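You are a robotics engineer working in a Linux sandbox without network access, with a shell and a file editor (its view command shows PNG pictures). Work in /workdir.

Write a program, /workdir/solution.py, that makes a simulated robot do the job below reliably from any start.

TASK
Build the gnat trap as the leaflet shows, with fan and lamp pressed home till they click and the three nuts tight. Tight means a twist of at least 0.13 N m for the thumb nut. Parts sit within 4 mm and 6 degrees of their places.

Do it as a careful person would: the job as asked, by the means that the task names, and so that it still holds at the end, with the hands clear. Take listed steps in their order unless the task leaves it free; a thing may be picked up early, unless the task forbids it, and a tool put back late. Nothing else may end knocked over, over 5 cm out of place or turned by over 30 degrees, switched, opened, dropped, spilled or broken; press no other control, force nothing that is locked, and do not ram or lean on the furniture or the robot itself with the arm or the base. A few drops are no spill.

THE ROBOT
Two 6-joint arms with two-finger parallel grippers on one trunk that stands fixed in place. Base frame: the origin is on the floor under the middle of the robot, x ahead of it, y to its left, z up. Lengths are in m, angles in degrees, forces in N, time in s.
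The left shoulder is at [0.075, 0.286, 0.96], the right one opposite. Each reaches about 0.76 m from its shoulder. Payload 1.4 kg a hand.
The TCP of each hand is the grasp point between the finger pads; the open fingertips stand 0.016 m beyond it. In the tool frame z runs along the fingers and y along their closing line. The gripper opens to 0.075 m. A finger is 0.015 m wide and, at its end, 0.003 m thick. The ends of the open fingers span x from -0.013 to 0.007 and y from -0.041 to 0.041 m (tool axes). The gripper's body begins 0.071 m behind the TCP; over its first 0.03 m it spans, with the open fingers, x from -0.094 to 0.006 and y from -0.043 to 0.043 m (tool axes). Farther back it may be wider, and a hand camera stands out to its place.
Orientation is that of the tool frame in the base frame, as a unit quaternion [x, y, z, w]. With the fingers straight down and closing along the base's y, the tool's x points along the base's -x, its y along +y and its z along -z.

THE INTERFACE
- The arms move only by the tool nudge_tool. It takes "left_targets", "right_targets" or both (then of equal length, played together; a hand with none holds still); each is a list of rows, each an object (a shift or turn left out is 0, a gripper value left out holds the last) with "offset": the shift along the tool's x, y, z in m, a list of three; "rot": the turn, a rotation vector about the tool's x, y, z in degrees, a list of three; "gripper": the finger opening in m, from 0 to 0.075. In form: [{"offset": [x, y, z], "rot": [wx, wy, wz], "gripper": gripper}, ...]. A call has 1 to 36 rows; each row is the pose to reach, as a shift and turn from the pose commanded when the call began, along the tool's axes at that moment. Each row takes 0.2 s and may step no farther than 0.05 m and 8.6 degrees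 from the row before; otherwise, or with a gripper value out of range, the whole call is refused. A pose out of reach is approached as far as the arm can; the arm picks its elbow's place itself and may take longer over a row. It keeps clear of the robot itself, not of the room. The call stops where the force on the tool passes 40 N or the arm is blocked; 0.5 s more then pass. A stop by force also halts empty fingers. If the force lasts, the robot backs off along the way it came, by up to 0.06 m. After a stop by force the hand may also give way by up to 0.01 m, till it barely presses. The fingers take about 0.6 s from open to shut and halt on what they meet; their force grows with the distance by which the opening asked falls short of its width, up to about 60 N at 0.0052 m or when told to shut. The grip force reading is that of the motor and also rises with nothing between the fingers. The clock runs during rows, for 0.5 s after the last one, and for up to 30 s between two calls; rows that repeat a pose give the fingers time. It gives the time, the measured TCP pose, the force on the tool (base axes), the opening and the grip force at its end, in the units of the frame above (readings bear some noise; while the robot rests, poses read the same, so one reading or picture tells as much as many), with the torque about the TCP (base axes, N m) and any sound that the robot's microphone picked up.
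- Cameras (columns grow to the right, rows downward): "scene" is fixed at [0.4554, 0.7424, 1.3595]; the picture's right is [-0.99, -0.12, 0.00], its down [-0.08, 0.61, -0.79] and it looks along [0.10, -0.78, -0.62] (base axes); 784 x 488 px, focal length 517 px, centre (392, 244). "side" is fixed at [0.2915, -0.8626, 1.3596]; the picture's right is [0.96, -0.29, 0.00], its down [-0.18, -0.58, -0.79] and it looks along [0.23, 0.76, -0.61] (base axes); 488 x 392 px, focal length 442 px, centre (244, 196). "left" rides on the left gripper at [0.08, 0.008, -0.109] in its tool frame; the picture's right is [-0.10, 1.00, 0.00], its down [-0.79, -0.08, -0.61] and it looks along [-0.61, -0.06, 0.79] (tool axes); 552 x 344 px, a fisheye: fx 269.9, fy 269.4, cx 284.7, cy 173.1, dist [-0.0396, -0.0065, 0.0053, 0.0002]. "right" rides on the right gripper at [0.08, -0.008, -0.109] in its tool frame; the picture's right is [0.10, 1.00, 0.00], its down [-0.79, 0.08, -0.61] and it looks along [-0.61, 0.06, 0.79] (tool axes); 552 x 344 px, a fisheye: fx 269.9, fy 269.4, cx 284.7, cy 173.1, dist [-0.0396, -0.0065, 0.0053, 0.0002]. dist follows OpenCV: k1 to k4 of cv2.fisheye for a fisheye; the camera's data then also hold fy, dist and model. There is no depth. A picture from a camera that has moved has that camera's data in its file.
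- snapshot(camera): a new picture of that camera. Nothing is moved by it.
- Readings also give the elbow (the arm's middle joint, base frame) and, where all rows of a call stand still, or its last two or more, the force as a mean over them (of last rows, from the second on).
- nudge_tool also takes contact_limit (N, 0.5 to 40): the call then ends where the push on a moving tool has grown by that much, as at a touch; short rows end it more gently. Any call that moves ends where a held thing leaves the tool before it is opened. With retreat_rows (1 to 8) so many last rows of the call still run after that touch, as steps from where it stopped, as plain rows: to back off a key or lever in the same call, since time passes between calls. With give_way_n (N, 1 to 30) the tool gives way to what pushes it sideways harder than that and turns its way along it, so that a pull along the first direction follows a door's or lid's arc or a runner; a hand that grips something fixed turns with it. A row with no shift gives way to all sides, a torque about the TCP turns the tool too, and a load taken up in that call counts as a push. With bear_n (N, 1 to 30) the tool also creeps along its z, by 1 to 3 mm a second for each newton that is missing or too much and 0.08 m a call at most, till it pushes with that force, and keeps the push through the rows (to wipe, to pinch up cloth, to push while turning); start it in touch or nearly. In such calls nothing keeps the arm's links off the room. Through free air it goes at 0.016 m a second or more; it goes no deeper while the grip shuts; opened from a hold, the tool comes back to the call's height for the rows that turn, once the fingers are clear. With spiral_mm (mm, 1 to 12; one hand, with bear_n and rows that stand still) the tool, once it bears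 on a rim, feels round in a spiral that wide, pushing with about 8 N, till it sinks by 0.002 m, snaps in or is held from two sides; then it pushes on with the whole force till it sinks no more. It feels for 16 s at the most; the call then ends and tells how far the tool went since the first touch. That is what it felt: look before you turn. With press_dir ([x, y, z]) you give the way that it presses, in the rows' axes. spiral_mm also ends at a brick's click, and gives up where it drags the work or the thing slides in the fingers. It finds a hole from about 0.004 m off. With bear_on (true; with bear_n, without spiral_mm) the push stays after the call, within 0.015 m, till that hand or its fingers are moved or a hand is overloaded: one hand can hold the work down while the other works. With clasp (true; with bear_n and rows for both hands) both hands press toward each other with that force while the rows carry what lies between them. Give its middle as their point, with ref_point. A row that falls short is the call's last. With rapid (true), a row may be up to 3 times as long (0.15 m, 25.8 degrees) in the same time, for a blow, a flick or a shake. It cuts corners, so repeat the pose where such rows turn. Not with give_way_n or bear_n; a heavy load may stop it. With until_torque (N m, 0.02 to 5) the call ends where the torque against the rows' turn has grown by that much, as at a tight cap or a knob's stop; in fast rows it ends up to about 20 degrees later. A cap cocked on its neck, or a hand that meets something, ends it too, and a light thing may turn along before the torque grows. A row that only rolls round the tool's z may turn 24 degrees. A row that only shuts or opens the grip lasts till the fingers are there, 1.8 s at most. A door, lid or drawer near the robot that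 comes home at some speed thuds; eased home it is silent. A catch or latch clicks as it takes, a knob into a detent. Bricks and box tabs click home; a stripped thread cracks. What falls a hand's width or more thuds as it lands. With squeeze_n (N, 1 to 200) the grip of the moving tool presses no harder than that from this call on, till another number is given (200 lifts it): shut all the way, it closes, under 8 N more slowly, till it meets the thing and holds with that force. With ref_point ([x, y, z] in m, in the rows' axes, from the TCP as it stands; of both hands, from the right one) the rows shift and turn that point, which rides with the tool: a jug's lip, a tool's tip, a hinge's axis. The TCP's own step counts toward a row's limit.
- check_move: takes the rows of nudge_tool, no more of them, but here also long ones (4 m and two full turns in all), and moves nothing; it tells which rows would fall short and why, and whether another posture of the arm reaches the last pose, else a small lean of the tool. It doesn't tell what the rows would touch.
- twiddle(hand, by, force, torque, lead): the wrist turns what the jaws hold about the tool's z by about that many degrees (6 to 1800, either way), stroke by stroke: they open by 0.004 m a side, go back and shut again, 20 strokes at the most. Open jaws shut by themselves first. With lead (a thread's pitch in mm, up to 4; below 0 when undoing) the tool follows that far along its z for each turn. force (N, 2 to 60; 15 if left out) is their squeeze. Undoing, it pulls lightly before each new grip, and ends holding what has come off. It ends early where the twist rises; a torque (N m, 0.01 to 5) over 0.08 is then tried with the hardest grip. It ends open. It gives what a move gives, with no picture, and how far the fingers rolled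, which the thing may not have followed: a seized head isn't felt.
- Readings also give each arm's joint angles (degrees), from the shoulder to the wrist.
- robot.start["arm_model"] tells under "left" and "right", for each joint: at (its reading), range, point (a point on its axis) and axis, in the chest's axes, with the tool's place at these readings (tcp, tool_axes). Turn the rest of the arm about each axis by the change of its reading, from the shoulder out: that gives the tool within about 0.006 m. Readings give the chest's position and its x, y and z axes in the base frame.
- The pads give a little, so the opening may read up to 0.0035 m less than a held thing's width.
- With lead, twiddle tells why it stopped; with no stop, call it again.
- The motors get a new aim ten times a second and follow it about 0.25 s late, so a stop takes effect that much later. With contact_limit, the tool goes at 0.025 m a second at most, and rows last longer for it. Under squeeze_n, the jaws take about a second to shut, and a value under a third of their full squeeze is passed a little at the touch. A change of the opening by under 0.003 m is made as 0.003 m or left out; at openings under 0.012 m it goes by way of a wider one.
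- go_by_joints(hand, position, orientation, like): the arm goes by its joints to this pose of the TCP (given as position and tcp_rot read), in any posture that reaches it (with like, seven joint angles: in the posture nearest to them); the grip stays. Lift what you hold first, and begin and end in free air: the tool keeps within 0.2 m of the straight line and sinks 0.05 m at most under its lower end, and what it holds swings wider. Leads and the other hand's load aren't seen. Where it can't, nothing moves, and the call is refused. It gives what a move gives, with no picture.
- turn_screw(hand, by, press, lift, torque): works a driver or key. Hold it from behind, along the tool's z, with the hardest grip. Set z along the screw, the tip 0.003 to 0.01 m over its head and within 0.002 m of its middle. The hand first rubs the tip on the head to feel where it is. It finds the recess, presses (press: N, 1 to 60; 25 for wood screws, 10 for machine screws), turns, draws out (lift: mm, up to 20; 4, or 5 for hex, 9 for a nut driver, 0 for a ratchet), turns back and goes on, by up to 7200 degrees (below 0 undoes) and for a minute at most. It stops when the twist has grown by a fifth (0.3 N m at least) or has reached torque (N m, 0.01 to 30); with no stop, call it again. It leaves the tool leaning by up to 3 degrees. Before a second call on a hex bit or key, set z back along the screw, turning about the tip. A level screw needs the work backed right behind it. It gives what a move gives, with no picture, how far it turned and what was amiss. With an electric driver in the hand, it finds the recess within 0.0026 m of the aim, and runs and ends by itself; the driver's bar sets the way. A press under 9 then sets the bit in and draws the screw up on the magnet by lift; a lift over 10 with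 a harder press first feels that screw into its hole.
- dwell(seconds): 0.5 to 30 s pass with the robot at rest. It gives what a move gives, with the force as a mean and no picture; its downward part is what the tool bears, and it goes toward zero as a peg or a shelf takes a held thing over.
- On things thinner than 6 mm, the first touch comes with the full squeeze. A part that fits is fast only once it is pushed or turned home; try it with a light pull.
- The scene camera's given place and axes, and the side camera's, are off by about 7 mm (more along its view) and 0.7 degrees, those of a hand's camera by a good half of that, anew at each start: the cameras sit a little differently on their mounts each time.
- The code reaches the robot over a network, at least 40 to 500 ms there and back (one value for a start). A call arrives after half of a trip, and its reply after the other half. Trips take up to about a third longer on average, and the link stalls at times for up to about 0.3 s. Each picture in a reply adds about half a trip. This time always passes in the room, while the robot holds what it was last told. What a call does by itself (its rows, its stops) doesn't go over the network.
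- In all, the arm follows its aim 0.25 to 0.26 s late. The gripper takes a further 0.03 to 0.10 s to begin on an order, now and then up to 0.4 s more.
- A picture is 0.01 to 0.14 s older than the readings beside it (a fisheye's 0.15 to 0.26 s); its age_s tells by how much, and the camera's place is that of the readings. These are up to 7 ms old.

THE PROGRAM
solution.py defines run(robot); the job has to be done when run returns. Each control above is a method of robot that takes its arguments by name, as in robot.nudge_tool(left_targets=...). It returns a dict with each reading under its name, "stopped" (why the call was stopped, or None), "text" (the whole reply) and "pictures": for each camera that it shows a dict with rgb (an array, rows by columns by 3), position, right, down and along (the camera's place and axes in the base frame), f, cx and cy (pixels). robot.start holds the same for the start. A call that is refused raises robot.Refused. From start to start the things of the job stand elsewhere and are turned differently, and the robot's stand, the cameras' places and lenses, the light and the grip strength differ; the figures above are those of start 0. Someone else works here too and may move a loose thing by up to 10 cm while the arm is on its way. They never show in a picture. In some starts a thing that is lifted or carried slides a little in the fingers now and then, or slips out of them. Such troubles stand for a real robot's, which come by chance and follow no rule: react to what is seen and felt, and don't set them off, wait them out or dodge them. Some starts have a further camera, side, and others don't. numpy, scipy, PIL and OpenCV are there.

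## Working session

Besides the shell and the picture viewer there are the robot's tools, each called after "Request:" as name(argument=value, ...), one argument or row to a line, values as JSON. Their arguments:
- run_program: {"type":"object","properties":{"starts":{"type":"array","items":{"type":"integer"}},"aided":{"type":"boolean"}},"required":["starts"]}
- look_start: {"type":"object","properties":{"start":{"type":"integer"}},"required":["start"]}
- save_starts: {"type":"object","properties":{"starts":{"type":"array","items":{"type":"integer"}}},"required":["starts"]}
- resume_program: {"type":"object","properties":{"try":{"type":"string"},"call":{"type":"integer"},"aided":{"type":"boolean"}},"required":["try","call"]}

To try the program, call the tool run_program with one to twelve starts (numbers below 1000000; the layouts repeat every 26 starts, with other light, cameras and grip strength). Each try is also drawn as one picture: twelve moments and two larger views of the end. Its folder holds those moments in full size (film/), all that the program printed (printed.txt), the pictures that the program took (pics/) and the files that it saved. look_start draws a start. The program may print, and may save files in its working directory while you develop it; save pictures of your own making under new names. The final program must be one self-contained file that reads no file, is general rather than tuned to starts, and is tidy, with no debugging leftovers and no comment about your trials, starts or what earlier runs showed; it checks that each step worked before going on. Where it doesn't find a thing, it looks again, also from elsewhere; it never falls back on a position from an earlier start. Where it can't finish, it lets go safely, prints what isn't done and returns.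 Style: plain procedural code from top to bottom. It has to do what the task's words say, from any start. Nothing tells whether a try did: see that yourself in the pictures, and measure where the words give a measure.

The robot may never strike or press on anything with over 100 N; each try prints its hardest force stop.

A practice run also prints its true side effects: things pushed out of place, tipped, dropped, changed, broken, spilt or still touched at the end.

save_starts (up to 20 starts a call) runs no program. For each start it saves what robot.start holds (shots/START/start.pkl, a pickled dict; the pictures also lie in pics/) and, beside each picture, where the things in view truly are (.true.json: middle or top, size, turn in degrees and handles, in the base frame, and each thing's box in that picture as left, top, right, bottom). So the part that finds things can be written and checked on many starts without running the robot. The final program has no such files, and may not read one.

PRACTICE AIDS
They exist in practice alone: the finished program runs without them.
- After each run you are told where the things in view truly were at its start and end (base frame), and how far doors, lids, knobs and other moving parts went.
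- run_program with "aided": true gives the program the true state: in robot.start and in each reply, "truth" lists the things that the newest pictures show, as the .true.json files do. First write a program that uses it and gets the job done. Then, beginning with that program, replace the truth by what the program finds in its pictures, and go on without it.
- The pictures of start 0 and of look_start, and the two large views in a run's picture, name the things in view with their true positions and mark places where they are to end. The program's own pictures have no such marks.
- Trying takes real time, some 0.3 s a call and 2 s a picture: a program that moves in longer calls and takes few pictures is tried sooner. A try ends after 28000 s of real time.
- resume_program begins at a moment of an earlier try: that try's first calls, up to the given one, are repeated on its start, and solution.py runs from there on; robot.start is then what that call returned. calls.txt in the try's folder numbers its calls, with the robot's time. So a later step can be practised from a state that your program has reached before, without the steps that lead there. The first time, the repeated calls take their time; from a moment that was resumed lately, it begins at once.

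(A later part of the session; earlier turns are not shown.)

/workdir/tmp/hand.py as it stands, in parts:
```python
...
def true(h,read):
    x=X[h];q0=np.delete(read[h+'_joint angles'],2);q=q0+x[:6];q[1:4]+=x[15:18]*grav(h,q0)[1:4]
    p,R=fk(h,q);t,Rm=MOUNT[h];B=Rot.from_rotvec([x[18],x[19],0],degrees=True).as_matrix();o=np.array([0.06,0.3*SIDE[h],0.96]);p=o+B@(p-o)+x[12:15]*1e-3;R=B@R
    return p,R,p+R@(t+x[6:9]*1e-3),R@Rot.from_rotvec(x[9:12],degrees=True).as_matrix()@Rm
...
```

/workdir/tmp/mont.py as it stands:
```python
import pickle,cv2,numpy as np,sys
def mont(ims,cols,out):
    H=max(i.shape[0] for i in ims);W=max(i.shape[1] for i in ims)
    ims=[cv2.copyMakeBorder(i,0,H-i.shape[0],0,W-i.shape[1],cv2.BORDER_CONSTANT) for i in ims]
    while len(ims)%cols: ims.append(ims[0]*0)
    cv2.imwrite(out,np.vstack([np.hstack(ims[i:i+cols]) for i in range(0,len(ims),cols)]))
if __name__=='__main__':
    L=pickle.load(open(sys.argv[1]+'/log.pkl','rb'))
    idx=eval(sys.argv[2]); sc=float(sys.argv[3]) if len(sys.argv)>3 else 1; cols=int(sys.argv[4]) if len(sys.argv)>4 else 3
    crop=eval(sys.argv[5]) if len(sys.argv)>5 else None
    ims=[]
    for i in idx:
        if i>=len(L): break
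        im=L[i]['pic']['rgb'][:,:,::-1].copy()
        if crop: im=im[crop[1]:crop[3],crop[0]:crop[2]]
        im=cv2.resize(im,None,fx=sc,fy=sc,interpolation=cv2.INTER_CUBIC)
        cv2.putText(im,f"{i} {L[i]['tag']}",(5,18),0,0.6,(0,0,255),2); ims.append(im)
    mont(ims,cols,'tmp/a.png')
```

View /workdir/tmp/a.png

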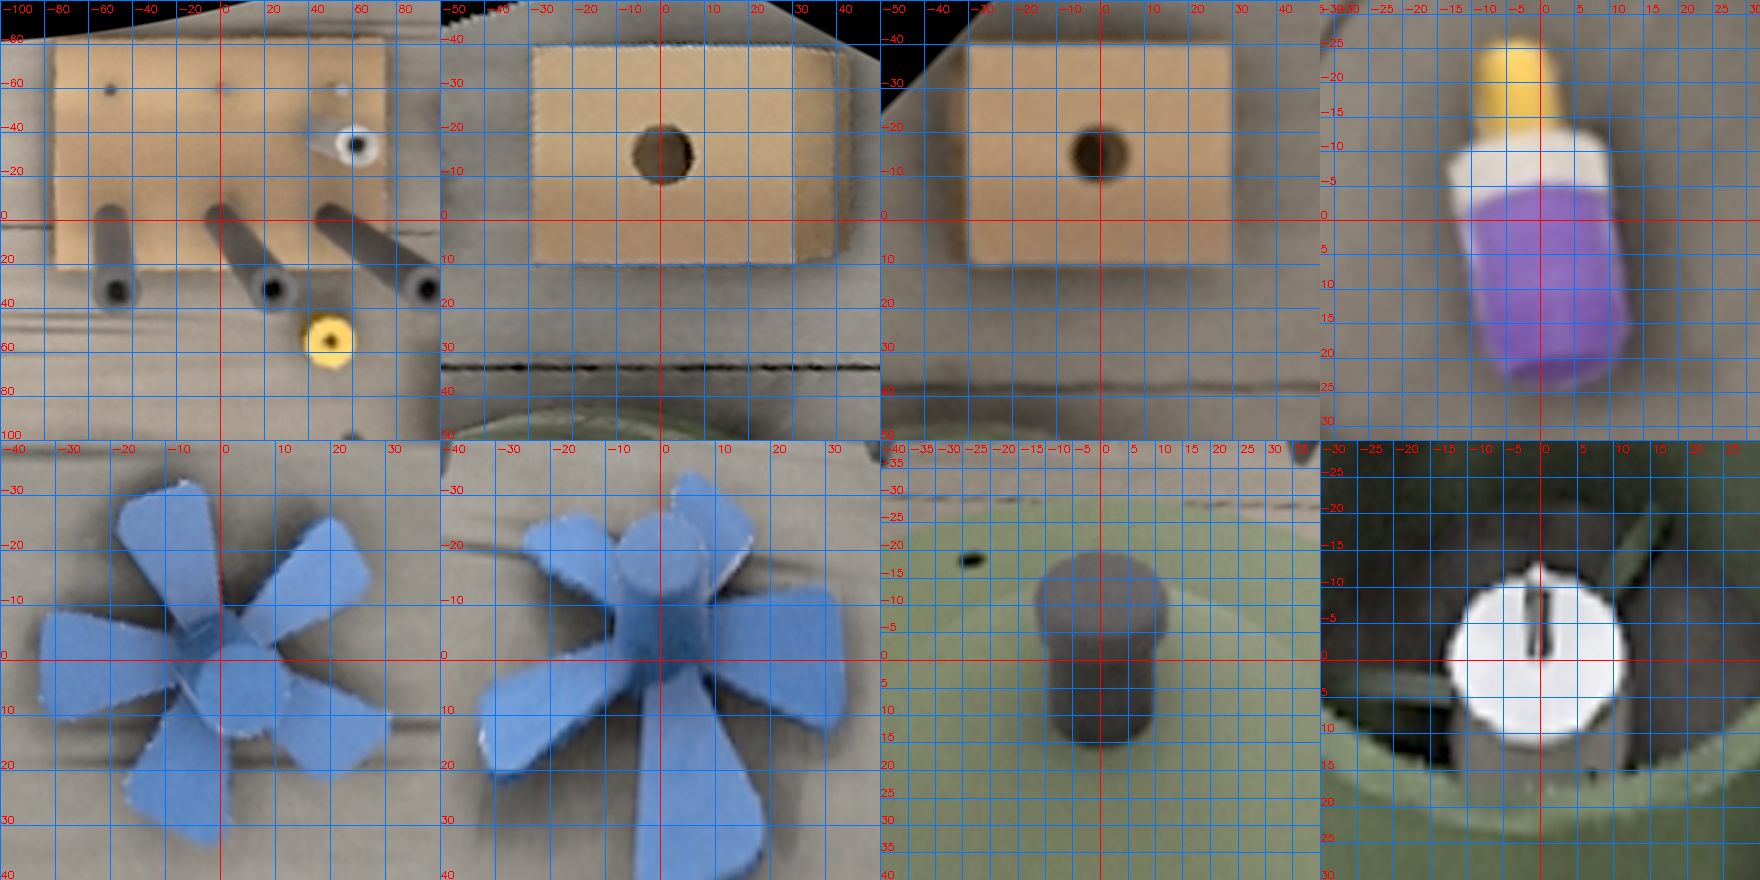

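View /workdir/tmp/b.png

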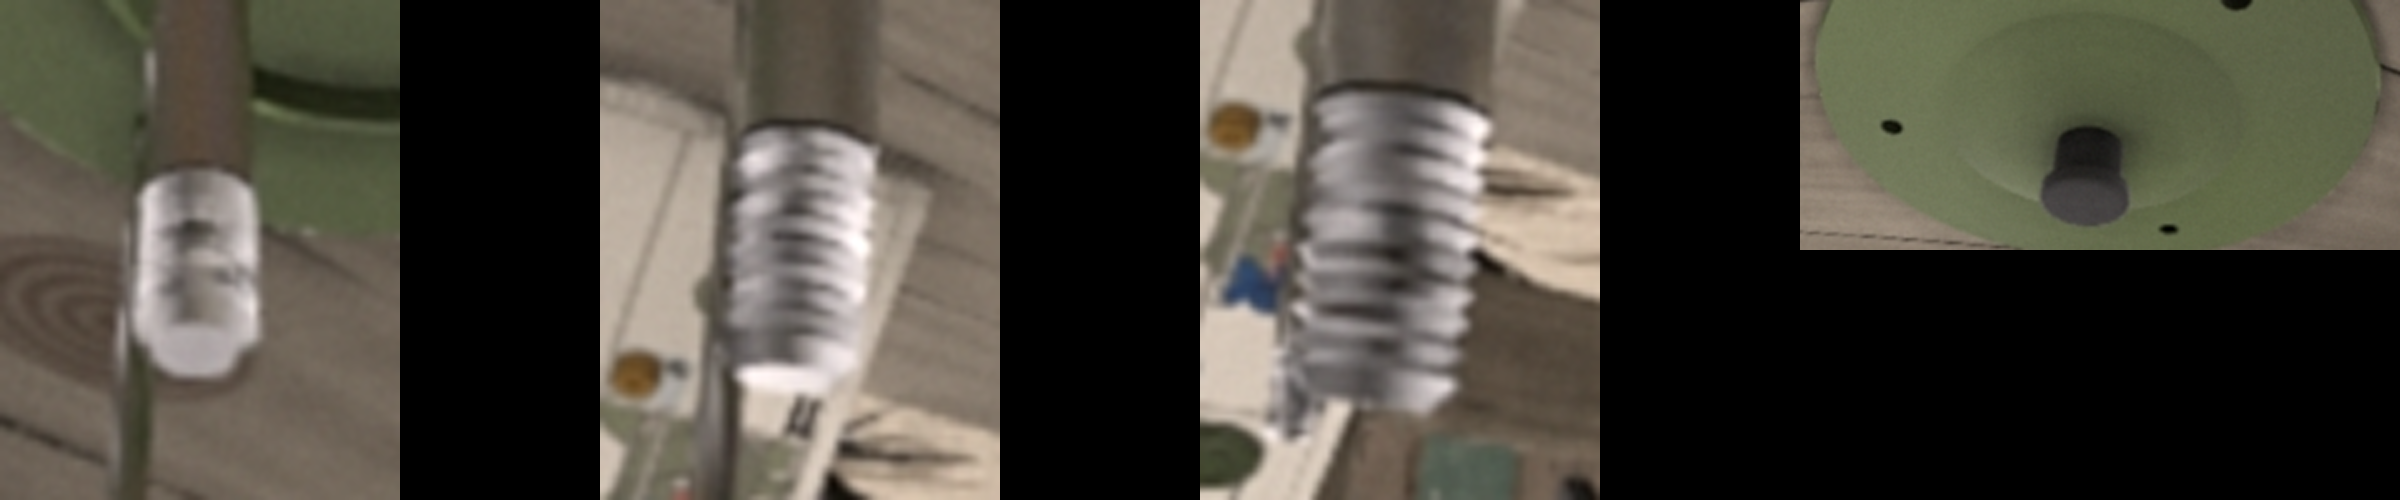

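```bash
cd /workdir; ls; ls runs lib tmp; cat lib/kin.py; cat lib/mv0.py
```

```text
lib
pics
runs
shots
solution.py
start0
tmp
lib:
kin.py
mv0.py

runs:
003_start7
004_start0
005_start12
006_start12
007_start12
008_start12

tmp:
a.png
b.png
ba.py
ba2.py
boxfit.py
cams.pkl
e.py
g.pkl
g2.pkl
geo.py
geo1.py
geo2.py
geo3.py
hand.py
kfit.py
kin0.py
m.pkl
mask_left.png
mask_right.png
meas.py
mont.py
ortho.py
rect.py
sheet.py
sheet0.png
sheet12.png
sheet18.png
sheet24.png
sheet6.png
t.py
truth.py
zoom.py
import numpy as np, cv2
from scipy.spatial.transform import Rotation as Rot
def rx(a): c,s=np.cos(np.radians(a)),np.sin(np.radians(a)); return np.array([[1,0,0],[0,c,-s],[0,s,c]])
def ry(a): c,s=np.cos(np.radians(a)),np.sin(np.radians(a)); return np.array([[c,0,s],[0,1,0],[-s,0,c]])
def rz(a): c,s=np.cos(np.radians(a)),np.sin(np.radians(a)); return np.array([[c,-s,0],[s,c,0],[0,0,1]])
DOWN=np.diag([-1.,1,-1])
SIDE={'left':1,'right':-1}
LO=np.array([-148,-88,2,-88,2,-118.]);HI=np.array([173,118,175,88,178,118.])
def tool(yaw,pitch,roll=0): return rz(yaw)@ry(-pitch)@rx(roll)@DOWN
def fk(h,q,full=False):
    s=SIDE[h]
    R=rz(-s*q[0]); p=np.array([0.06,0.3*s,0.96])+R@[0.02,0,0]; pts=[p]
    R=R@ry(q[1]); p=p+R@[0,0,0.264]; pts.append(p)
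    R=R@ry(q[2]-90); p=p+R@[0.245,0,0.06]; pts.append(p)
    R=R@ry(q[3]-90); p=p+R@[0,0,-0.074]; pts.append(p)
    R=R@rx(s*(q[4]-90))@rz(s*q[5]); p=p+R@[-0.044,0,-0.1663]
    return (p,R@DOWN,pts) if full else (p,R@DOWN)
def ik(h,p,R):
    s=SIDE[h]
    w=np.asarray(p)-R@[0.044,0,0.1663]-[0.06,0.3*s,0.96]
    a=np.degrees(np.arctan2(w[1],w[0]))
    M=rz(-a)@R@DOWN
    t=np.degrees(np.arctan2(M[0,2],M[2,2])); b=-np.degrees(np.arcsin(M[1,2])); c=np.degrees(np.arctan2(M[1,0],M[1,1]))
    x=np.hypot(w[0],w[1])-0.02+0.074*np.sin(np.radians(t)); z=w[2]+0.074*np.cos(np.radians(t))
    d=np.hypot(x,z); L1,L2=0.264,np.hypot(0.245,0.06)
    if d>L1+L2: return None
    bend=np.degrees(np.arccos(np.clip((d*d-L1*L1-L2*L2)/(2*L1*L2),-1,1)))
    q2=np.degrees(np.arctan2(x,z)-np.arccos(np.clip((d*d+L1*L1-L2*L2)/(2*L1*d),-1,1)))
    q3=bend+np.degrees(np.arctan2(0.06,0.245))
    return np.array([-s*a,q2,q3,t+180-q2-q3,90+s*b,s*c])
def margin(h,p,R):
    q=ik(h,p,R)
    if q is None: return -99
    lo=LO.copy(); lo[2]=22
    return min((q-lo).min(),(HI-q).min())
import pickle, os
class Arm: pass
def setup(robot):
    global RB, CMD, LAST
    RB=robot; LAST=robot.start
    CMD={h:pose(h) for h in SIDE}
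def pose(h): return np.array(LAST[h+'_position']),Rot.from_quat(LAST[h+'_tcp_rot']).as_matrix()
def rows_to(h,poses,g=None):
    p0,R0=CMD[h]
    rows=[{'offset':(R0.T@(p-p0)).tolist(),'rot':Rot.from_matrix(R0.T@R).as_rotvec(degrees=True).tolist()} for p,R in poses]
    if g is not None:
        for r in rows: r['gripper']=g
    return rows
def line(a,b,step=0.03,turn=6,nmin=1):
    w=Rot.from_matrix(a[1].T@b[1]).as_rotvec()
    n=int(max(nmin,np.ceil(np.linalg.norm(b[0]-a[0])/step),np.ceil(np.degrees(np.linalg.norm(w))/turn)))
    return [(a[0]+(b[0]-a[0])*(i+1)/n,a[1]@Rot.from_rotvec(w*(i+1)/n).as_matrix()) for i in range(n)]
def play(h,poses,g=None,**k):
    global LAST
    for i in range(0,len(poses),36):
        LAST=RB.nudge_tool(**{h+'_targets':rows_to(h,poses[i:i+36],g)},**k)
        CMD[h]=poses[i:i+36][-1]
        for key in LAST:
            if 'reach' in key: print('!!',key,LAST[key])
        if LAST['stopped']: print('stopped',LAST['stopped']); CMD[h]=pose(h); break
    return LAST
def move(h,p,R,g=None,step=0.03,hold=0,**k):
    p=np.array(p,float)
    m=margin(h,p,R)
    if m<0: print('unreachable',h,p,m)
    return play(h,line(CMD[h],(p,R),step)+[(p,R)]*hold,g,**k)
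def show(h,tag=''):
    p,R=pose(h)
    print(tag,h,'t',LAST['time'],'p',p,'err mm',((p-CMD[h][0])*1000).round(1),'rot',Rot.from_matrix(R@CMD[h][1].T).as_rotvec(degrees=True).round(1),'F',LAST[h+'_wrist_force'],'gap',LAST[h+'_finger_gap'],LAST[h+'_finger_force'])
def radial(h,p): return np.degrees(np.arctan2(p[1]-0.3*SIDE[h],p[0]-0.06))
LOG=[]
def snap(h,tag=''):
    r=RB.snapshot(camera=h)
    LOG.append(dict(tag=tag,h=h,pic=r['pictures'][h],truth=r.get('truth'),read={k:v for k,v in LAST.items() if k not in('pictures','truth','text')},cmd=dict(CMD)))
    return r['pictures'][h]
def dump(): pickle.dump(LOG,open('log.pkl','wb'))
def jmove(h,p,R,g=None,hold=1,**k):
    q0=ik(h,*CMD[h]);q1=ik(h,np.array(p,float),R)
    if q1 is None or margin(h,p,R)<0: print('unreachable',h,p); return False
    n=int(np.ceil(np.abs(q1-q0).max()/4))+1
    play(h,[fk(h,q0+(q1-q0)*(i+1)/n) for i in range(n)]+[fk(h,q1)]*hold,g,**k); return True
CAMT={'left':np.array([0.08,0.008,-0.109]),'right':np.array([0.08,-0.008,-0.109])}
```

```bash
cd /workdir; cat tmp/ba.py; cat tmp/ba2.py; cat tmp/geo.py
```

```text
import sys;sys.path.insert(0,'lib');sys.path.insert(0,'tmp')
from kin import *
from boxfit import projv,camM
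import pickle,time
np.set_printoptions(precision=2,suppress=True,linewidth=170)
def rays(c,uv):
    x=(uv[:,0]-c['cx'])/c['f'];y=(uv[:,1]-c['cy'])/c['fy'];d=np.hypot(x,y);t=d.copy();k=c['dist']
    for _ in range(8): t=d/(1+k[0]*t**2+k[1]*t**4+k[2]*t**6+k[3]*t**8)
    s=np.sin(t)/np.maximum(d,1e-9)
    return np.stack([x*s,y*s,np.cos(t)],1)
def features(L):
    sift=cv2.SIFT_create(1500,contrastThreshold=0.02,enable_precise_upscale=True)
    for h in SIDE:
        st=np.array([cv2.cvtColor(e['pic']['rgb'],cv2.COLOR_RGB2GRAY) for e in L if e['h']==h])
        if not len(st): continue
        m=(np.percentile(st,80,axis=0)>95).astype(np.uint8); m=cv2.erode(m,np.ones((9,9),np.uint8))
        cv2.imwrite(f'tmp/mask_{h}.png',m*255)
        for e in L:
            if e['h']!=h: continue
            k,d=sift.detectAndCompute(cv2.cvtColor(e['pic']['rgb'],cv2.COLOR_RGB2GRAY),m)
            e['uv']=np.array([p.pt for p in k]);e['sz']=np.array([p.size for p in k]);e['d']=np.sqrt(d/d.sum(1,keepdims=True));e['ray']=rays(e['pic'],e['uv'])
def matches(L):
    out=[]
    for i,a in enumerate(L):
        for j,b in enumerate(L[:i]):
            S=a['d']@b['d'].T
            n=S.argmax(1);best=S.max(1);mut=S.argmax(0)[n]==np.arange(len(n))
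            S[np.arange(len(n)),n]=0
            ok=mut&((1-best)<0.6*(1-S.max(1)))&(a['sz']<12)
            ia=np.nonzero(ok)[0];ib=n[ia]
            if len(ia)<15: continue
            ra,rb=a['ray'][ia],b['ray'][ib]
            g=(ra[:,2]>0.3)&(rb[:,2]>0.3);ia,ib,ra,rb=ia[g],ib[g],ra[g],rb[g]
            if len(ia)<15: continue
            E,inl=cv2.findEssentialMat(ra[:,:2]/ra[:,2:],rb[:,:2]/rb[:,2:],np.eye(3),cv2.USAC_MAGSAC,0.999,0.004)
            if inl is None or inl.sum()<15: continue
            g=inl.ravel()>0
            out.append((i,j,ra[g],rb[g]))
    return out
if __name__=='__main__':
    L=pickle.load(open(sys.argv[1]+'/log.pkl','rb'))
    t=time.time();features(L);print(time.time()-t,[len(e['uv']) for e in L])
    M=matches(L);print(time.time()-t,len(M),sum(len(m[2]) for m in M))
    cnt=np.zeros(len(L),int)
    for i,j,a,b in M: cnt[i]+=len(a);cnt[j]+=len(a)
    print(cnt)
    pickle.dump((L,M),open('tmp/m.pkl','wb'))
from ba import *
from scipy.optimize import least_squares
L,M=pickle.load(open('tmp/m.pkl','rb'))
I=np.concatenate([[i]*len(a) for i,j,a,b in M]);J=np.concatenate([[j]*len(a) for i,j,a,b in M]);A=np.vstack([m[2] for m in M]);B=np.vstack([m[3] for m in M])
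def tcp_of(e):
    h=e['h'];return np.array(e['read'][h+'_position']),Rot.from_quat(e['read'][h+'_tcp_rot']).as_matrix()
MOUNT={}
for h in SIDE:
    es=[e for e in L if e['h']==h]
    t=np.array([tcp_of(e)[1].T@(e['pic']['position']-tcp_of(e)[0]) for e in es]);R=Rot.from_matrix([tcp_of(e)[1].T@camM(e['pic']) for e in es]).mean().as_matrix()
    MOUNT[h]=(t.mean(0),R);print(h,t.mean(0)*1e3,t.std(0)*1e3,np.array2string(R.T,precision=5))
for e in L:
    t,R=MOUNT[e['h']];Rt=camM(e['pic'])@R.T;e['q']=ik(e['h'],e['pic']['position']-Rt@t,Rt)
    if e['q'] is None: e['q']=np.delete(e['read'][e['h']+'_joint angles'],2)
def grav(h,q):
    p,R,pts=fk(h,q,True);n=np.cross([0,0,1],pts[0]-[0.06,0.3*SIDE[h],0.96])/0.02
    ms=[(1.4,(pts[0]+pts[1])/2),(1.0,(pts[1]+pts[2])/2),(0.5,pts[2]),(0.4,pts[3]),(0.7,p+R@[-0.035,0,-0.11])]
    tq=lambda o,ax,k:sum(np.cross(c-o,[0,0,-9.81*m])@ax for m,c in ms[k:])
    a5=np.cross(n,pts[2]-pts[3])/0.074
    return np.array([0,tq(pts[0],n,0),tq(pts[1],n,1),tq(pts[2],n,3),tq(pts[3],a5,4)*SIDE[h],0])
for e in L: e['g']=grav(e['h'],e['q'])
def cams(x,mode):
    P=[];Ms=[]
    for k,e in enumerate(L):
        h=e['h'];y=x[:18] if h=='left' else x[18:36]
        q=e['q']+y[:6]+(y[12:18]*e['g'] if mode>0 else 0)
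        if mode>1: q=q+x[36+6*k:42+6*k]
        p,R=fk(h,q);t,Rm=MOUNT[h]
        P.append(p+R@(t+y[6:9]*1e-3));Ms.append(R@Rot.from_rotvec(y[9:12],degrees=True).as_matrix()@Rm)
    return np.array(P),np.array(Ms)
def epi(P,Ms):
    a=np.einsum('nij,nj->ni',Ms[I],A);b=np.einsum('nij,nj->ni',Ms[J],B);t=P[I]-P[J]
    ta,tb=np.cross(t,a),np.cross(t,b)
    return 270*(ta*b).sum(1)/np.sqrt((ta**2).sum(1)+(tb**2).sum(1)+1e-10)
def solve(x,mode,sig,scales):
    for sc in scales:
        P,Ms=cams(x,mode);r=epi(P,Ms)
        # jacobian via the camera poses
        Jc=np.zeros((len(r),12))
        for k in range(6):
            for side in (0,1):
                d=np.zeros(6);d[k]=1e-6
                dR=Rot.from_rotvec(d[3:]).as_matrix()
                Ma,Mb,pa,pb=Ms[I],Ms[J],P[I],P[J]
                a=np.einsum('nij,nj->ni',Ma,A);b=np.einsum('nij,nj->ni',Mb,B)
                if side==0: a=a@dR.T;pa=pa+d[:3]
                else: b=b@dR.T;pb=pb+d[:3]
                t=pa-pb;ta,tb=np.cross(t,a),np.cross(t,b)
                Jc[:,side*6+k]=(270*(ta*b).sum(1)/np.sqrt((ta**2).sum(1)+(tb**2).sum(1)+1e-10)-r)/1e-6
        w=1/(1+(r/sc)**2)/0.4**2
        import scipy.sparse as sp
        cols=np.hstack([I[:,None]*6+np.arange(6),J[:,None]*6+np.arange(6)])
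        Js=sp.csr_matrix((Jc.ravel(),(np.repeat(np.arange(len(r)),12),cols.ravel())),shape=(len(r),6*len(L)))
        D=np.zeros((6*len(L),len(x)))
        for k in list(range(36))+([36+j for j in range(6)] if mode>1 else []):
            y=x.copy()
            if k<36: y[k]+=1e-4
            else: y[k::6]+=1e-4
            P2,M2=cams(y,mode);d=np.hstack([P2-P,Rot.from_matrix(M2@Ms.transpose(0,2,1)).as_rotvec()])/1e-4
            if k<36: D[:,k]=d.ravel()
            else:
                for n in range(len(L)): D[6*n:6*n+6,k+6*n]=d[n]
        H=D.T@(Js.T@sp.diags(w)@Js).toarray()@D+np.diag(1/sig**2);g=D.T@(Js.T@(w*r))+x/sig**2
        x=x-np.linalg.solve(H,g)
    r=epi(*cams(x,mode));print('mode',mode,'med',np.median(abs(r)),'inl',(abs(r)<1).mean())
    sd=np.sqrt(np.diag(np.linalg.inv(H)))
    for o in (0,18): print(' off',x[o:o+6],'mount',x[o+6:o+12],'flex',x[o+12:o+18]);print('   sd',sd[o:o+18])
    return x
sig=np.tile(np.r_[[2]*6,[3]*3,[0.4]*3,[1]*6],2)
x=solve(np.zeros(36),0,sig,[10,10,5,5,3,3,2,2,1,1,1,1])
x=solve(x,1,sig,[2,2,1,1,1,0.5,0.5,0.5])
x=solve(np.r_[x,np.zeros(6*len(L))],2,np.r_[sig,[0.2]*6*len(L)],[2,1,1,1,0.5,0.5,0.5,.5])
prev={}
for k,e in enumerate(L):
    print(k,e['h'],x[36+6*k:42+6*k],'q',e['q'].round(0),'dq',np.sign(e['q']-prev.get(e['h'],e['q'])));prev[e['h']]=e['q']
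pickle.dump(cams(x,2),open('tmp/cams.pkl','wb'))
import sys;sys.path.insert(0,'lib');sys.path.insert(0,'tmp')
from kin import *
from boxfit import projv,camM
from mont import mont
import pickle,copy
np.set_printoptions(precision=2,suppress=True,linewidth=170)
# kind: list of bodies (ring radius, count, phase, profile[(r,z,edge)])
G={
'lure':[(0,1,0,[(0,0,0),(12.5,0,1),(12.5,23,0),(11.5,24,1),(0,24,0)])],
'nut':[(0,1,0,[(3,0,0),(11,0,1),(11,12,1),(3,12,1),(3,0,0)])],
'short':[(0,1,0,[(4,0,0),(8,0,1),(8,44,1),(4,44,1),(4,0,0)])],
'long':[(0,1,0,[(4,0,0),(8,0,1),(8,88,1),(4,88,1),(4,0,0)])],
'cup':[(0,1,0,[(0,0,0),(40,0,1),(41,40,1),(38.5,40,1),(38,3,1),(16,3,0),(16,10,1),(13.5,10,1),(13.5,3,0),(0,3,0)])],
'grid':[(0,1,0,[(0,0,0),(45,0,1),(45,9,1),(37,9,0),(11.5,9,0),(11.5,24,1),(6,24,1),(6,9,0),(0,9,0)])],
'roof':[(0,1,0,[(0,0,0),(88,0,0),(88,3,1),(45,3,0),(10,13,0),(10,33,1),(0,33,0)]),(63,3,90,[(4.5,3,1),(4.5,0,0)])],
'base':[(0,1,0,[(0,0,0),(82,0,1),(82,20,1),(46,20,0),(46,28,1),(42.5,28,1),(42.5,20,0),(0,20,0)]),(63,3,90,[(3,20,0),(3,175,0),(0,175,0)])],
'duct':[(0,1,0,[(37,0,0),(40,0,1),(40,34,1),(37,34,1),(37,0,0)]),(0,1,0,[(0,0,0),(11,0,0),(11,12,1),(0,12,0)]),(63,3,90,[(4.5,0,0),(11,0,0),(11,6,1),(4.5,6,1),(4.5,0,0)])],
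'rotor':[(0,1,0,[(0,0,0),(7,0,0),(7,20,1),(0,20,0)])],
}
KIND={'gnat trap base':'base','catch cup':'cup','scent lure':'lure','fan duct':'duct','lamp grid':'grid','rain roof':'roof','short spacer':'short','long spacer':'long','fan rotor':'rotor','thumb nut':'nut','violet lamp':'lamp'}
def objects(truth):
    return [dict(kind=KIND[t['name']],p=np.array(t['centre'][:2]+[t['foot_top_z'][0]]),p0=np.array(t['centre'][:2]+[t['foot_top_z'][0]]),yaw=t['yaw']) for t in truth if KIND[t['name']] in G and t['tilt']<3]
def centres(o,b):
    a=np.radians(o['yaw']+b[2]+np.arange(b[1])*360/b[1]);return o['p']+1e-3*b[0]*np.stack([np.cos(a),np.sin(a),0*a],1),a
def hidden(O,P,eye):
    hid=np.zeros(len(P),bool);D=eye-P;D/=np.linalg.norm(D,axis=1,keepdims=True)
    for o in O:
        for b in G[o['kind']]:
            pr=np.array(b[3])*1e-3
            for c in centres(o,b)[0]:
                X=P-c
                for (r0,z0,_),(r1,z1,_) in zip(pr[:-1],pr[1:]):
                    if abs(z1-z0)<1e-3:
                        t=((z0+z1)/2-X[:,2])/D[:,2];r=np.hypot(*(X[:,:2]+t[:,None]*D[:,:2]).T);hid|=(t>0.003)&(r>min(r0,r1))&(r<max(r0,r1))
                    else:
                        k=(r1-r0)/(z1-z0);u=r0+k*(X[:,2]-z0);v=k*D[:,2]
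                        A=(D[:,:2]**2).sum(1)-v*v;B=(X[:,:2]*D[:,:2]).sum(1)-u*v;C=(X[:,:2]**2).sum(1)-u*u;dd=B*B-A*C
                        for s in (-1,1):
                            t=(-B+s*np.sqrt(np.maximum(dd,0)))/A;z=X[:,2]+t*D[:,2];hid|=(dd>0)&(t>0.003)&(z>min(z0,z1))&(z<max(z0,z1))
    return hid
def samples(O,eye):
    S=[]
    for oi,o in enumerate(O):
        for bi,b in enumerate(G[o['kind']]):
            for c,ang in zip(*centres(o,b)):
                d=np.linalg.norm(eye-c)
                if d>0.42: continue
                pr=b[3]
                for vi,(r,z,f) in enumerate(pr):
                    if f:
                        n=int(max(10,2*np.pi*r*1e-3/d*270/3))
                        for a in np.arange(n)*2*np.pi/n: S.append((oi,bi,vi,0,ang,*c,r,z,a,0))
                    if vi+1<len(pr) and pr[vi+1][1]-z>9 and abs(pr[vi+1][0]-r)<3:
                        e=eye-c;dh=np.hypot(*e[:2])
                        if dh<r*1.2e-3: continue
                        n=int(max(2,(pr[vi+1][1]-z)*1e-3*dh/d/d*270/3))
                        for fr in (np.arange(n)+.5)/n:
                            for s in (-1,1): S.append((oi,bi,vi,fr,ang,*c,r+fr*(pr[vi+1][0]-r),z+fr*(pr[vi+1][1]-z),np.arctan2(e[1],e[0])+s*np.arccos(r*1e-3/dh),1))
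    S=np.array(S).reshape(-1,12);a=S[:,10];rad=np.stack([np.cos(a),np.sin(a),0*a],1)
    P=S[:,5:8]+rad*S[:,8:9]*1e-3+S[:,9:10]*[0,0,1e-3]
    T=np.where(S[:,11:12]>0,[0,0,1.],np.stack([-np.sin(a),np.cos(a),0*a],1))
    k=~hidden(O,P,eye)
    return S[k],P[k],T[k],rad[k]
def measure(e,p,M,O,rng):
    c=e['pic'];S,P,T,rad=samples(O,p)
    uv=projv(c,(P-p)@M);t=projv(c,(P+1e-4*T-p)@M)-uv;t/=np.linalg.norm(t,axis=1,keepdims=True)+1e-12;n=np.stack([-t[:,1],t[:,0]],1)
    ui=np.clip(uv.round().astype(int),0,[551,343]);k=(e['mask'][ui[:,1],ui[:,0]]>0)&(uv>4).all(1)&(uv<[547,339]).all(1)
    S,P,rad,uv,t,n=S[k],P[k],rad[k],uv[k],t[k],n[k]
    s=np.arange(-rng-1,rng+1.01,0.5);im=e['f'];pr=0
    if not len(S): return None
    for w in (-1,0,1):
        m=(uv[:,None]+s[None,:,None]*n[:,None]+w*t[:,None]).astype(np.float32);pr=pr+cv2.remap(im,m[...,0],m[...,1],cv2.INTER_CUBIC)/3
    g=np.linalg.norm(pr[:,2:]-pr[:,:-2],axis=2);s=s[1:-1]
    pk=(g[:,1:-1]>=g[:,:-2])&(g[:,1:-1]>g[:,2:]);sc=np.where(pk,np.sqrt(g[:,1:-1])*np.exp(-(s[1:-1]/rng)**2),0);j=sc.argmax(1)+1;i=np.arange(len(j))
    a,b,cc=g[i,j-1],g[i,j],g[i,j+1];off=s[j]+0.25*(a-cc)/(a-2*b+cc-1e-9)
    ok=(sc.max(1)>0)&(b>8)
    Jp=np.stack([((projv(c,(P+d*1e-5-p)@M)-uv)*n).sum(1)/1e-5 for d in np.eye(3)],1)
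    return dict(S=S[ok],P=P[ok],rad=rad[ok],off=off[ok],Jp=Jp[ok],g=b[ok],uv=uv,hit=(uv+off[:,None]*n)[ok])
def overlay(e,p,M,O,box=None,sc=3):
    S,P,T,rad=samples(O,p);uv=projv(e['pic'],(P-p)@M);im=e['pic']['rgb'][:,:,::-1]
    x0,y0,x1,y1=box or (0,0,552,344)
    im=cv2.resize(cv2.copyMakeBorder(im,200,200,200,200,cv2.BORDER_CONSTANT)[y0+200:y1+200,x0+200:x1+200],None,fx=sc,fy=sc,interpolation=cv2.INTER_CUBIC)
    im=(255*(im/255.)**0.75).astype(np.uint8)
    for u in uv: cv2.circle(im,tuple((((u-[x0,y0]+.5)*sc-.5)*16).astype(int).tolist()),16,(0,0,255),-1,cv2.LINE_AA,4)
    return im
def prep(L):
    for e in L: e['f']=e['pic']['rgb'].astype(np.float32);e['mask']=cv2.imread(f"tmp/mask_{e['h']}.png",0)
```

```bash
cd /workdir; ls start0/pics runs/007_start12 runs/007_start12/pics | head -80; cat runs/007_start12/printed.txt | head -40; python3 - <<'E'
import json
for t in json.load(open('shots/0/pics/000_scene.true.json')): print(t)
E
```

```text
runs/007_start12:
calls.txt
film
film.png
log.pkl
pics
printed.txt
solution.py

runs/007_start12/pics:
000_left.json
000_left.png
000_right.json
000_right.png
000_scene.json
000_scene.png
000_side.json
000_side.png
003_left.json
003_left.png
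006_left.json
006_left.png
008_left.json
008_left.png
011_left.json
011_left.png
013_left.json
013_left.png
015_left.json
015_left.png
018_left.json
018_left.png
020_left.json
020_left.png
022_left.json
022_left.png
025_left.json
025_left.png
027_left.json
027_left.png
029_left.json
029_left.png
032_left.json
032_left.png
034_left.json
034_left.png
036_left.json
036_left.png
039_left.json
039_left.png
041_left.json
041_left.png
043_left.json
043_left.png
046_left.json
046_left.png
048_left.json
048_left.png
050_left.json
050_left.png
054_left.json
054_left.png
056_left.json
056_left.png
059_left.json
059_left.png
060_right.json
060_right.png
062_right.json
062_right.png
065_right.json
065_right.png
067_right.json
067_right.png
069_right.json
069_right.png
073_right.json
073_right.png
076_right.json
076_right.png
{'name': 'gnat trap base', 'centre': [0.49, -0.06, 0.807], 'size': [0.164, 0.164, 0.175], 'yaw': -90.0, 'tilt': 0, 'foot_top_z': [0.72, 0.895]}
scent lure left t 7.0 p [0.3791 0.2721 0.8619] err mm [-0.9  0.1 -0.1] rot [-0.1 -0.1  0.3] F [1.3, -0.5, 1.1] gap 0.075 0.0
scent lure left t 8.9 p [0.3787 0.2724 0.7927] err mm [-1.3  0.4  0.7] rot [-0.1 -0.1  0.3] F [-0.4, 0.4, 1.1] gap 0.075 0.2
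scent lure left t 11.4 p [0.3969 0.2802 0.7912] err mm [-1.2 -0.3 -0.8] rot [-0.1  0.2 -0.1] F [1.7, -1.0, -0.5] gap 0.075 0.1
scent lure left t 13.9 p [0.3788 0.2726 0.7811] err mm [-1.2  0.6 -0.9] rot [0.  0.2 0.2] F [2.8, 0.6, -1.4] gap 0.075 0.0
scent lure left t 15.8 p [0.379  0.2726 0.8605] err mm [-1.   0.6 -1.5] rot [-0.1  0.2  0.1] F [0.6, 0.6, -0.6] gap 0.075 0.1
fan rotor left t 18.5 p [0.4777 0.4172 0.8601] err mm [-0.3  0.2  0.1] rot [-0.2 -0.1  0.1] F [-7.3, -1.5, -1.3] gap 0.075 0.0
fan rotor left t 20.4 p [0.478  0.417  0.7909] err mm [0.  0.  0.9] rot [-0.3 -0.   0.1] F [0.8, 0.4, 0.9] gap 0.075 0.0
fan rotor left t 22.9 p [0.4912 0.4305 0.788 ] err mm [-0.8 -0.8 -2. ] rot [-0.3  0.2 -0.2] F [2.9, 0.5, -0.5] gap 0.075 0.0
fan rotor left t 25.4 p [0.4771 0.4175 0.7783] err mm [-0.9  0.5 -1.7] rot [-0.3  0.2  0.3] F [3.0, 0.3, 0.0] gap 0.075 0.1
fan rotor left t 27.4 p [0.4766 0.4174 0.8593] err mm [-1.4  0.4 -0.7] rot [-0.3 -0.1  0.2] F [-0.8, -1.0, -1.5] gap 0.075 0.1
skip lamp grid 0.13 0 0 0
skip lamp grid 0.06 0.0 0 0
lamp grid left t 29.9 p [0.5661 0.3046 0.7907] err mm [-1.3 -0.2 -1.3] rot [-0.3 -0.2 -0.3] F [-5.0, 0.0, 0.3] gap 0.075 0.0
lamp grid left t 32.4 p [0.5491 0.2958 0.7799] err mm [-0.9  0.8 -2.1] rot [-0.2  0.4  0.3] F [-3.0, 0.8, -0.2] gap 0.075 0.1
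lamp grid left t 34.5 p [0.5491 0.296  0.8606] err mm [-0.9  1.  -1.4] rot [-0.1 -0.   0.2] F [-4.3, 0.5, -0.7] gap 0.075 0.1
skip fan duct 0.13 0 0 0
skip fan duct 0.06 0.0 0 0
skip fan duct 0.06 -0.02 10 30
fan duct left t 37.0 p [0.5516 0.1603 0.7869] err mm [-1.4  0.3 -0.1] rot [-0.2  0.1  0.4] F [1.9, -1.6, -0.3] gap 0.075 0.0
fan duct left t 39.0 p [0.5541 0.1597 0.8666] err mm [ 1.1 -0.3 -0.4] rot [-0.2 -0.2  0.1] F [-3.5, 1.1, -0.2] gap 0.075 0.0
catch cup left t 41.5 p [0.413  0.1058 0.8692] err mm [ 1.   0.8 -0.8] rot [-0.2 -0.2 -0.1] F [2.7, -1.3, 0.1] gap 0.075 0.0
catch cup left t 43.4 p [0.412  0.1056 0.8013] err mm [0.  0.6 1.3] rot [-0.2 -0.4 -0.1] F [0.6, -0.2, -0.1] gap 0.075 0.1
catch cup left t 45.9 p [0.4313 0.1055 0.7998] err mm [-0.7  0.1 -0.2] rot [-0.2  0.2 -0.2] F [0.2, -0.4, -1.3] gap 0.075 0.1
catch cup left t 48.5 p [0.4119 0.1053 0.7901] err mm [-0.1  0.3  0.1] rot [-0.1  0.1  0.1] F [-0.3, 0.7, -0.9] gap 0.075 0.0
catch cup left t 50.4 p [0.4113 0.106  0.8674] err mm [-0.7  1.  -2.6] rot [-0.   0.2  0. ] F [0.1, 0.8, -0.6] gap 0.075 0.0
skip base 0.13 0.04 15 0
base left t 54.9 p [ 0.4897 -0.0591  0.9368] err mm [-0.3  0.9 -0.2] rot [-0.2  0.1  0.4] F [-6.8, 5.6, -1.7] gap 0.075 0.1
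skip base 0.13 -0.05 30 0
base left t 56.8 p [ 0.4298 -0.0089  0.9372] err mm [ 1.1 -0.3  0.2] rot [-0.2  0.2  0.2] F [2.1, -1.4, 0.5] gap 0.075 0.1
base right t 64.8 p [ 0.4373 -0.0885  0.9373] err mm [-0.3  0.7  0.3] rot [ 0.1 -0.3  0.2] F [-3.7, -2.7, -0.5] gap 0.075 0.1
base right t 66.7 p [ 0.4898 -0.0592  0.937 ] err mm [-0.2  0.8  0. ] rot [-0.1 -0.2  0.1] F [-4.0, -2.7, -1.0] gap 0.075 0.0
base right t 68.6 p [ 0.5325 -0.0351  0.9369] err mm [-1.2  0.5 -0.1] rot [-0.3  0.2 -0.1] F [-2.5, -0.7, -0.7] gap 0.075 0.0
base right t 71.0 p [ 0.4199 -0.0991  0.9359] err mm [-0.2 -0.1 -1.1] rot [-0.3  0.3 -0.2] F [2.2, 0.0, 0.9] gap 0.075 0.1
skip roof 0.15 0 15 0
roof right t 76.4 p [ 0.5888 -0.3024  0.7976] err mm [1.8 0.6 1.6] rot [ 0.2 -0.1  0. ] F [-4.7, -0.1, -0.1] gap 0.075 0.1
roof right t 78.7 p [ 0.5868 -0.3026  0.7953] err mm [-0.2  0.4 -0.7] rot [0.1 0.3 0.1] F [4.8, -0.6, -1.4] gap 0.075 0.0
skip roof 0.15 0 15 0
nut right t 81.9 p [ 0.5117 -0.5181  0.8779] err mm [0.7 0.9 1.9] rot [-0.1 -0.2  0.1] F [-3.0, 1.7, 0.1] gap 0.075 0.0
nut right t 84.0 p [ 0.5117 -0.5178  0.7667] err mm [0.7 1.2 0.7] rot [-0.3 -0.1  0.2] F [-6.6, 2.7, 0.9] gap 0.075 0.0
time_s
things
```

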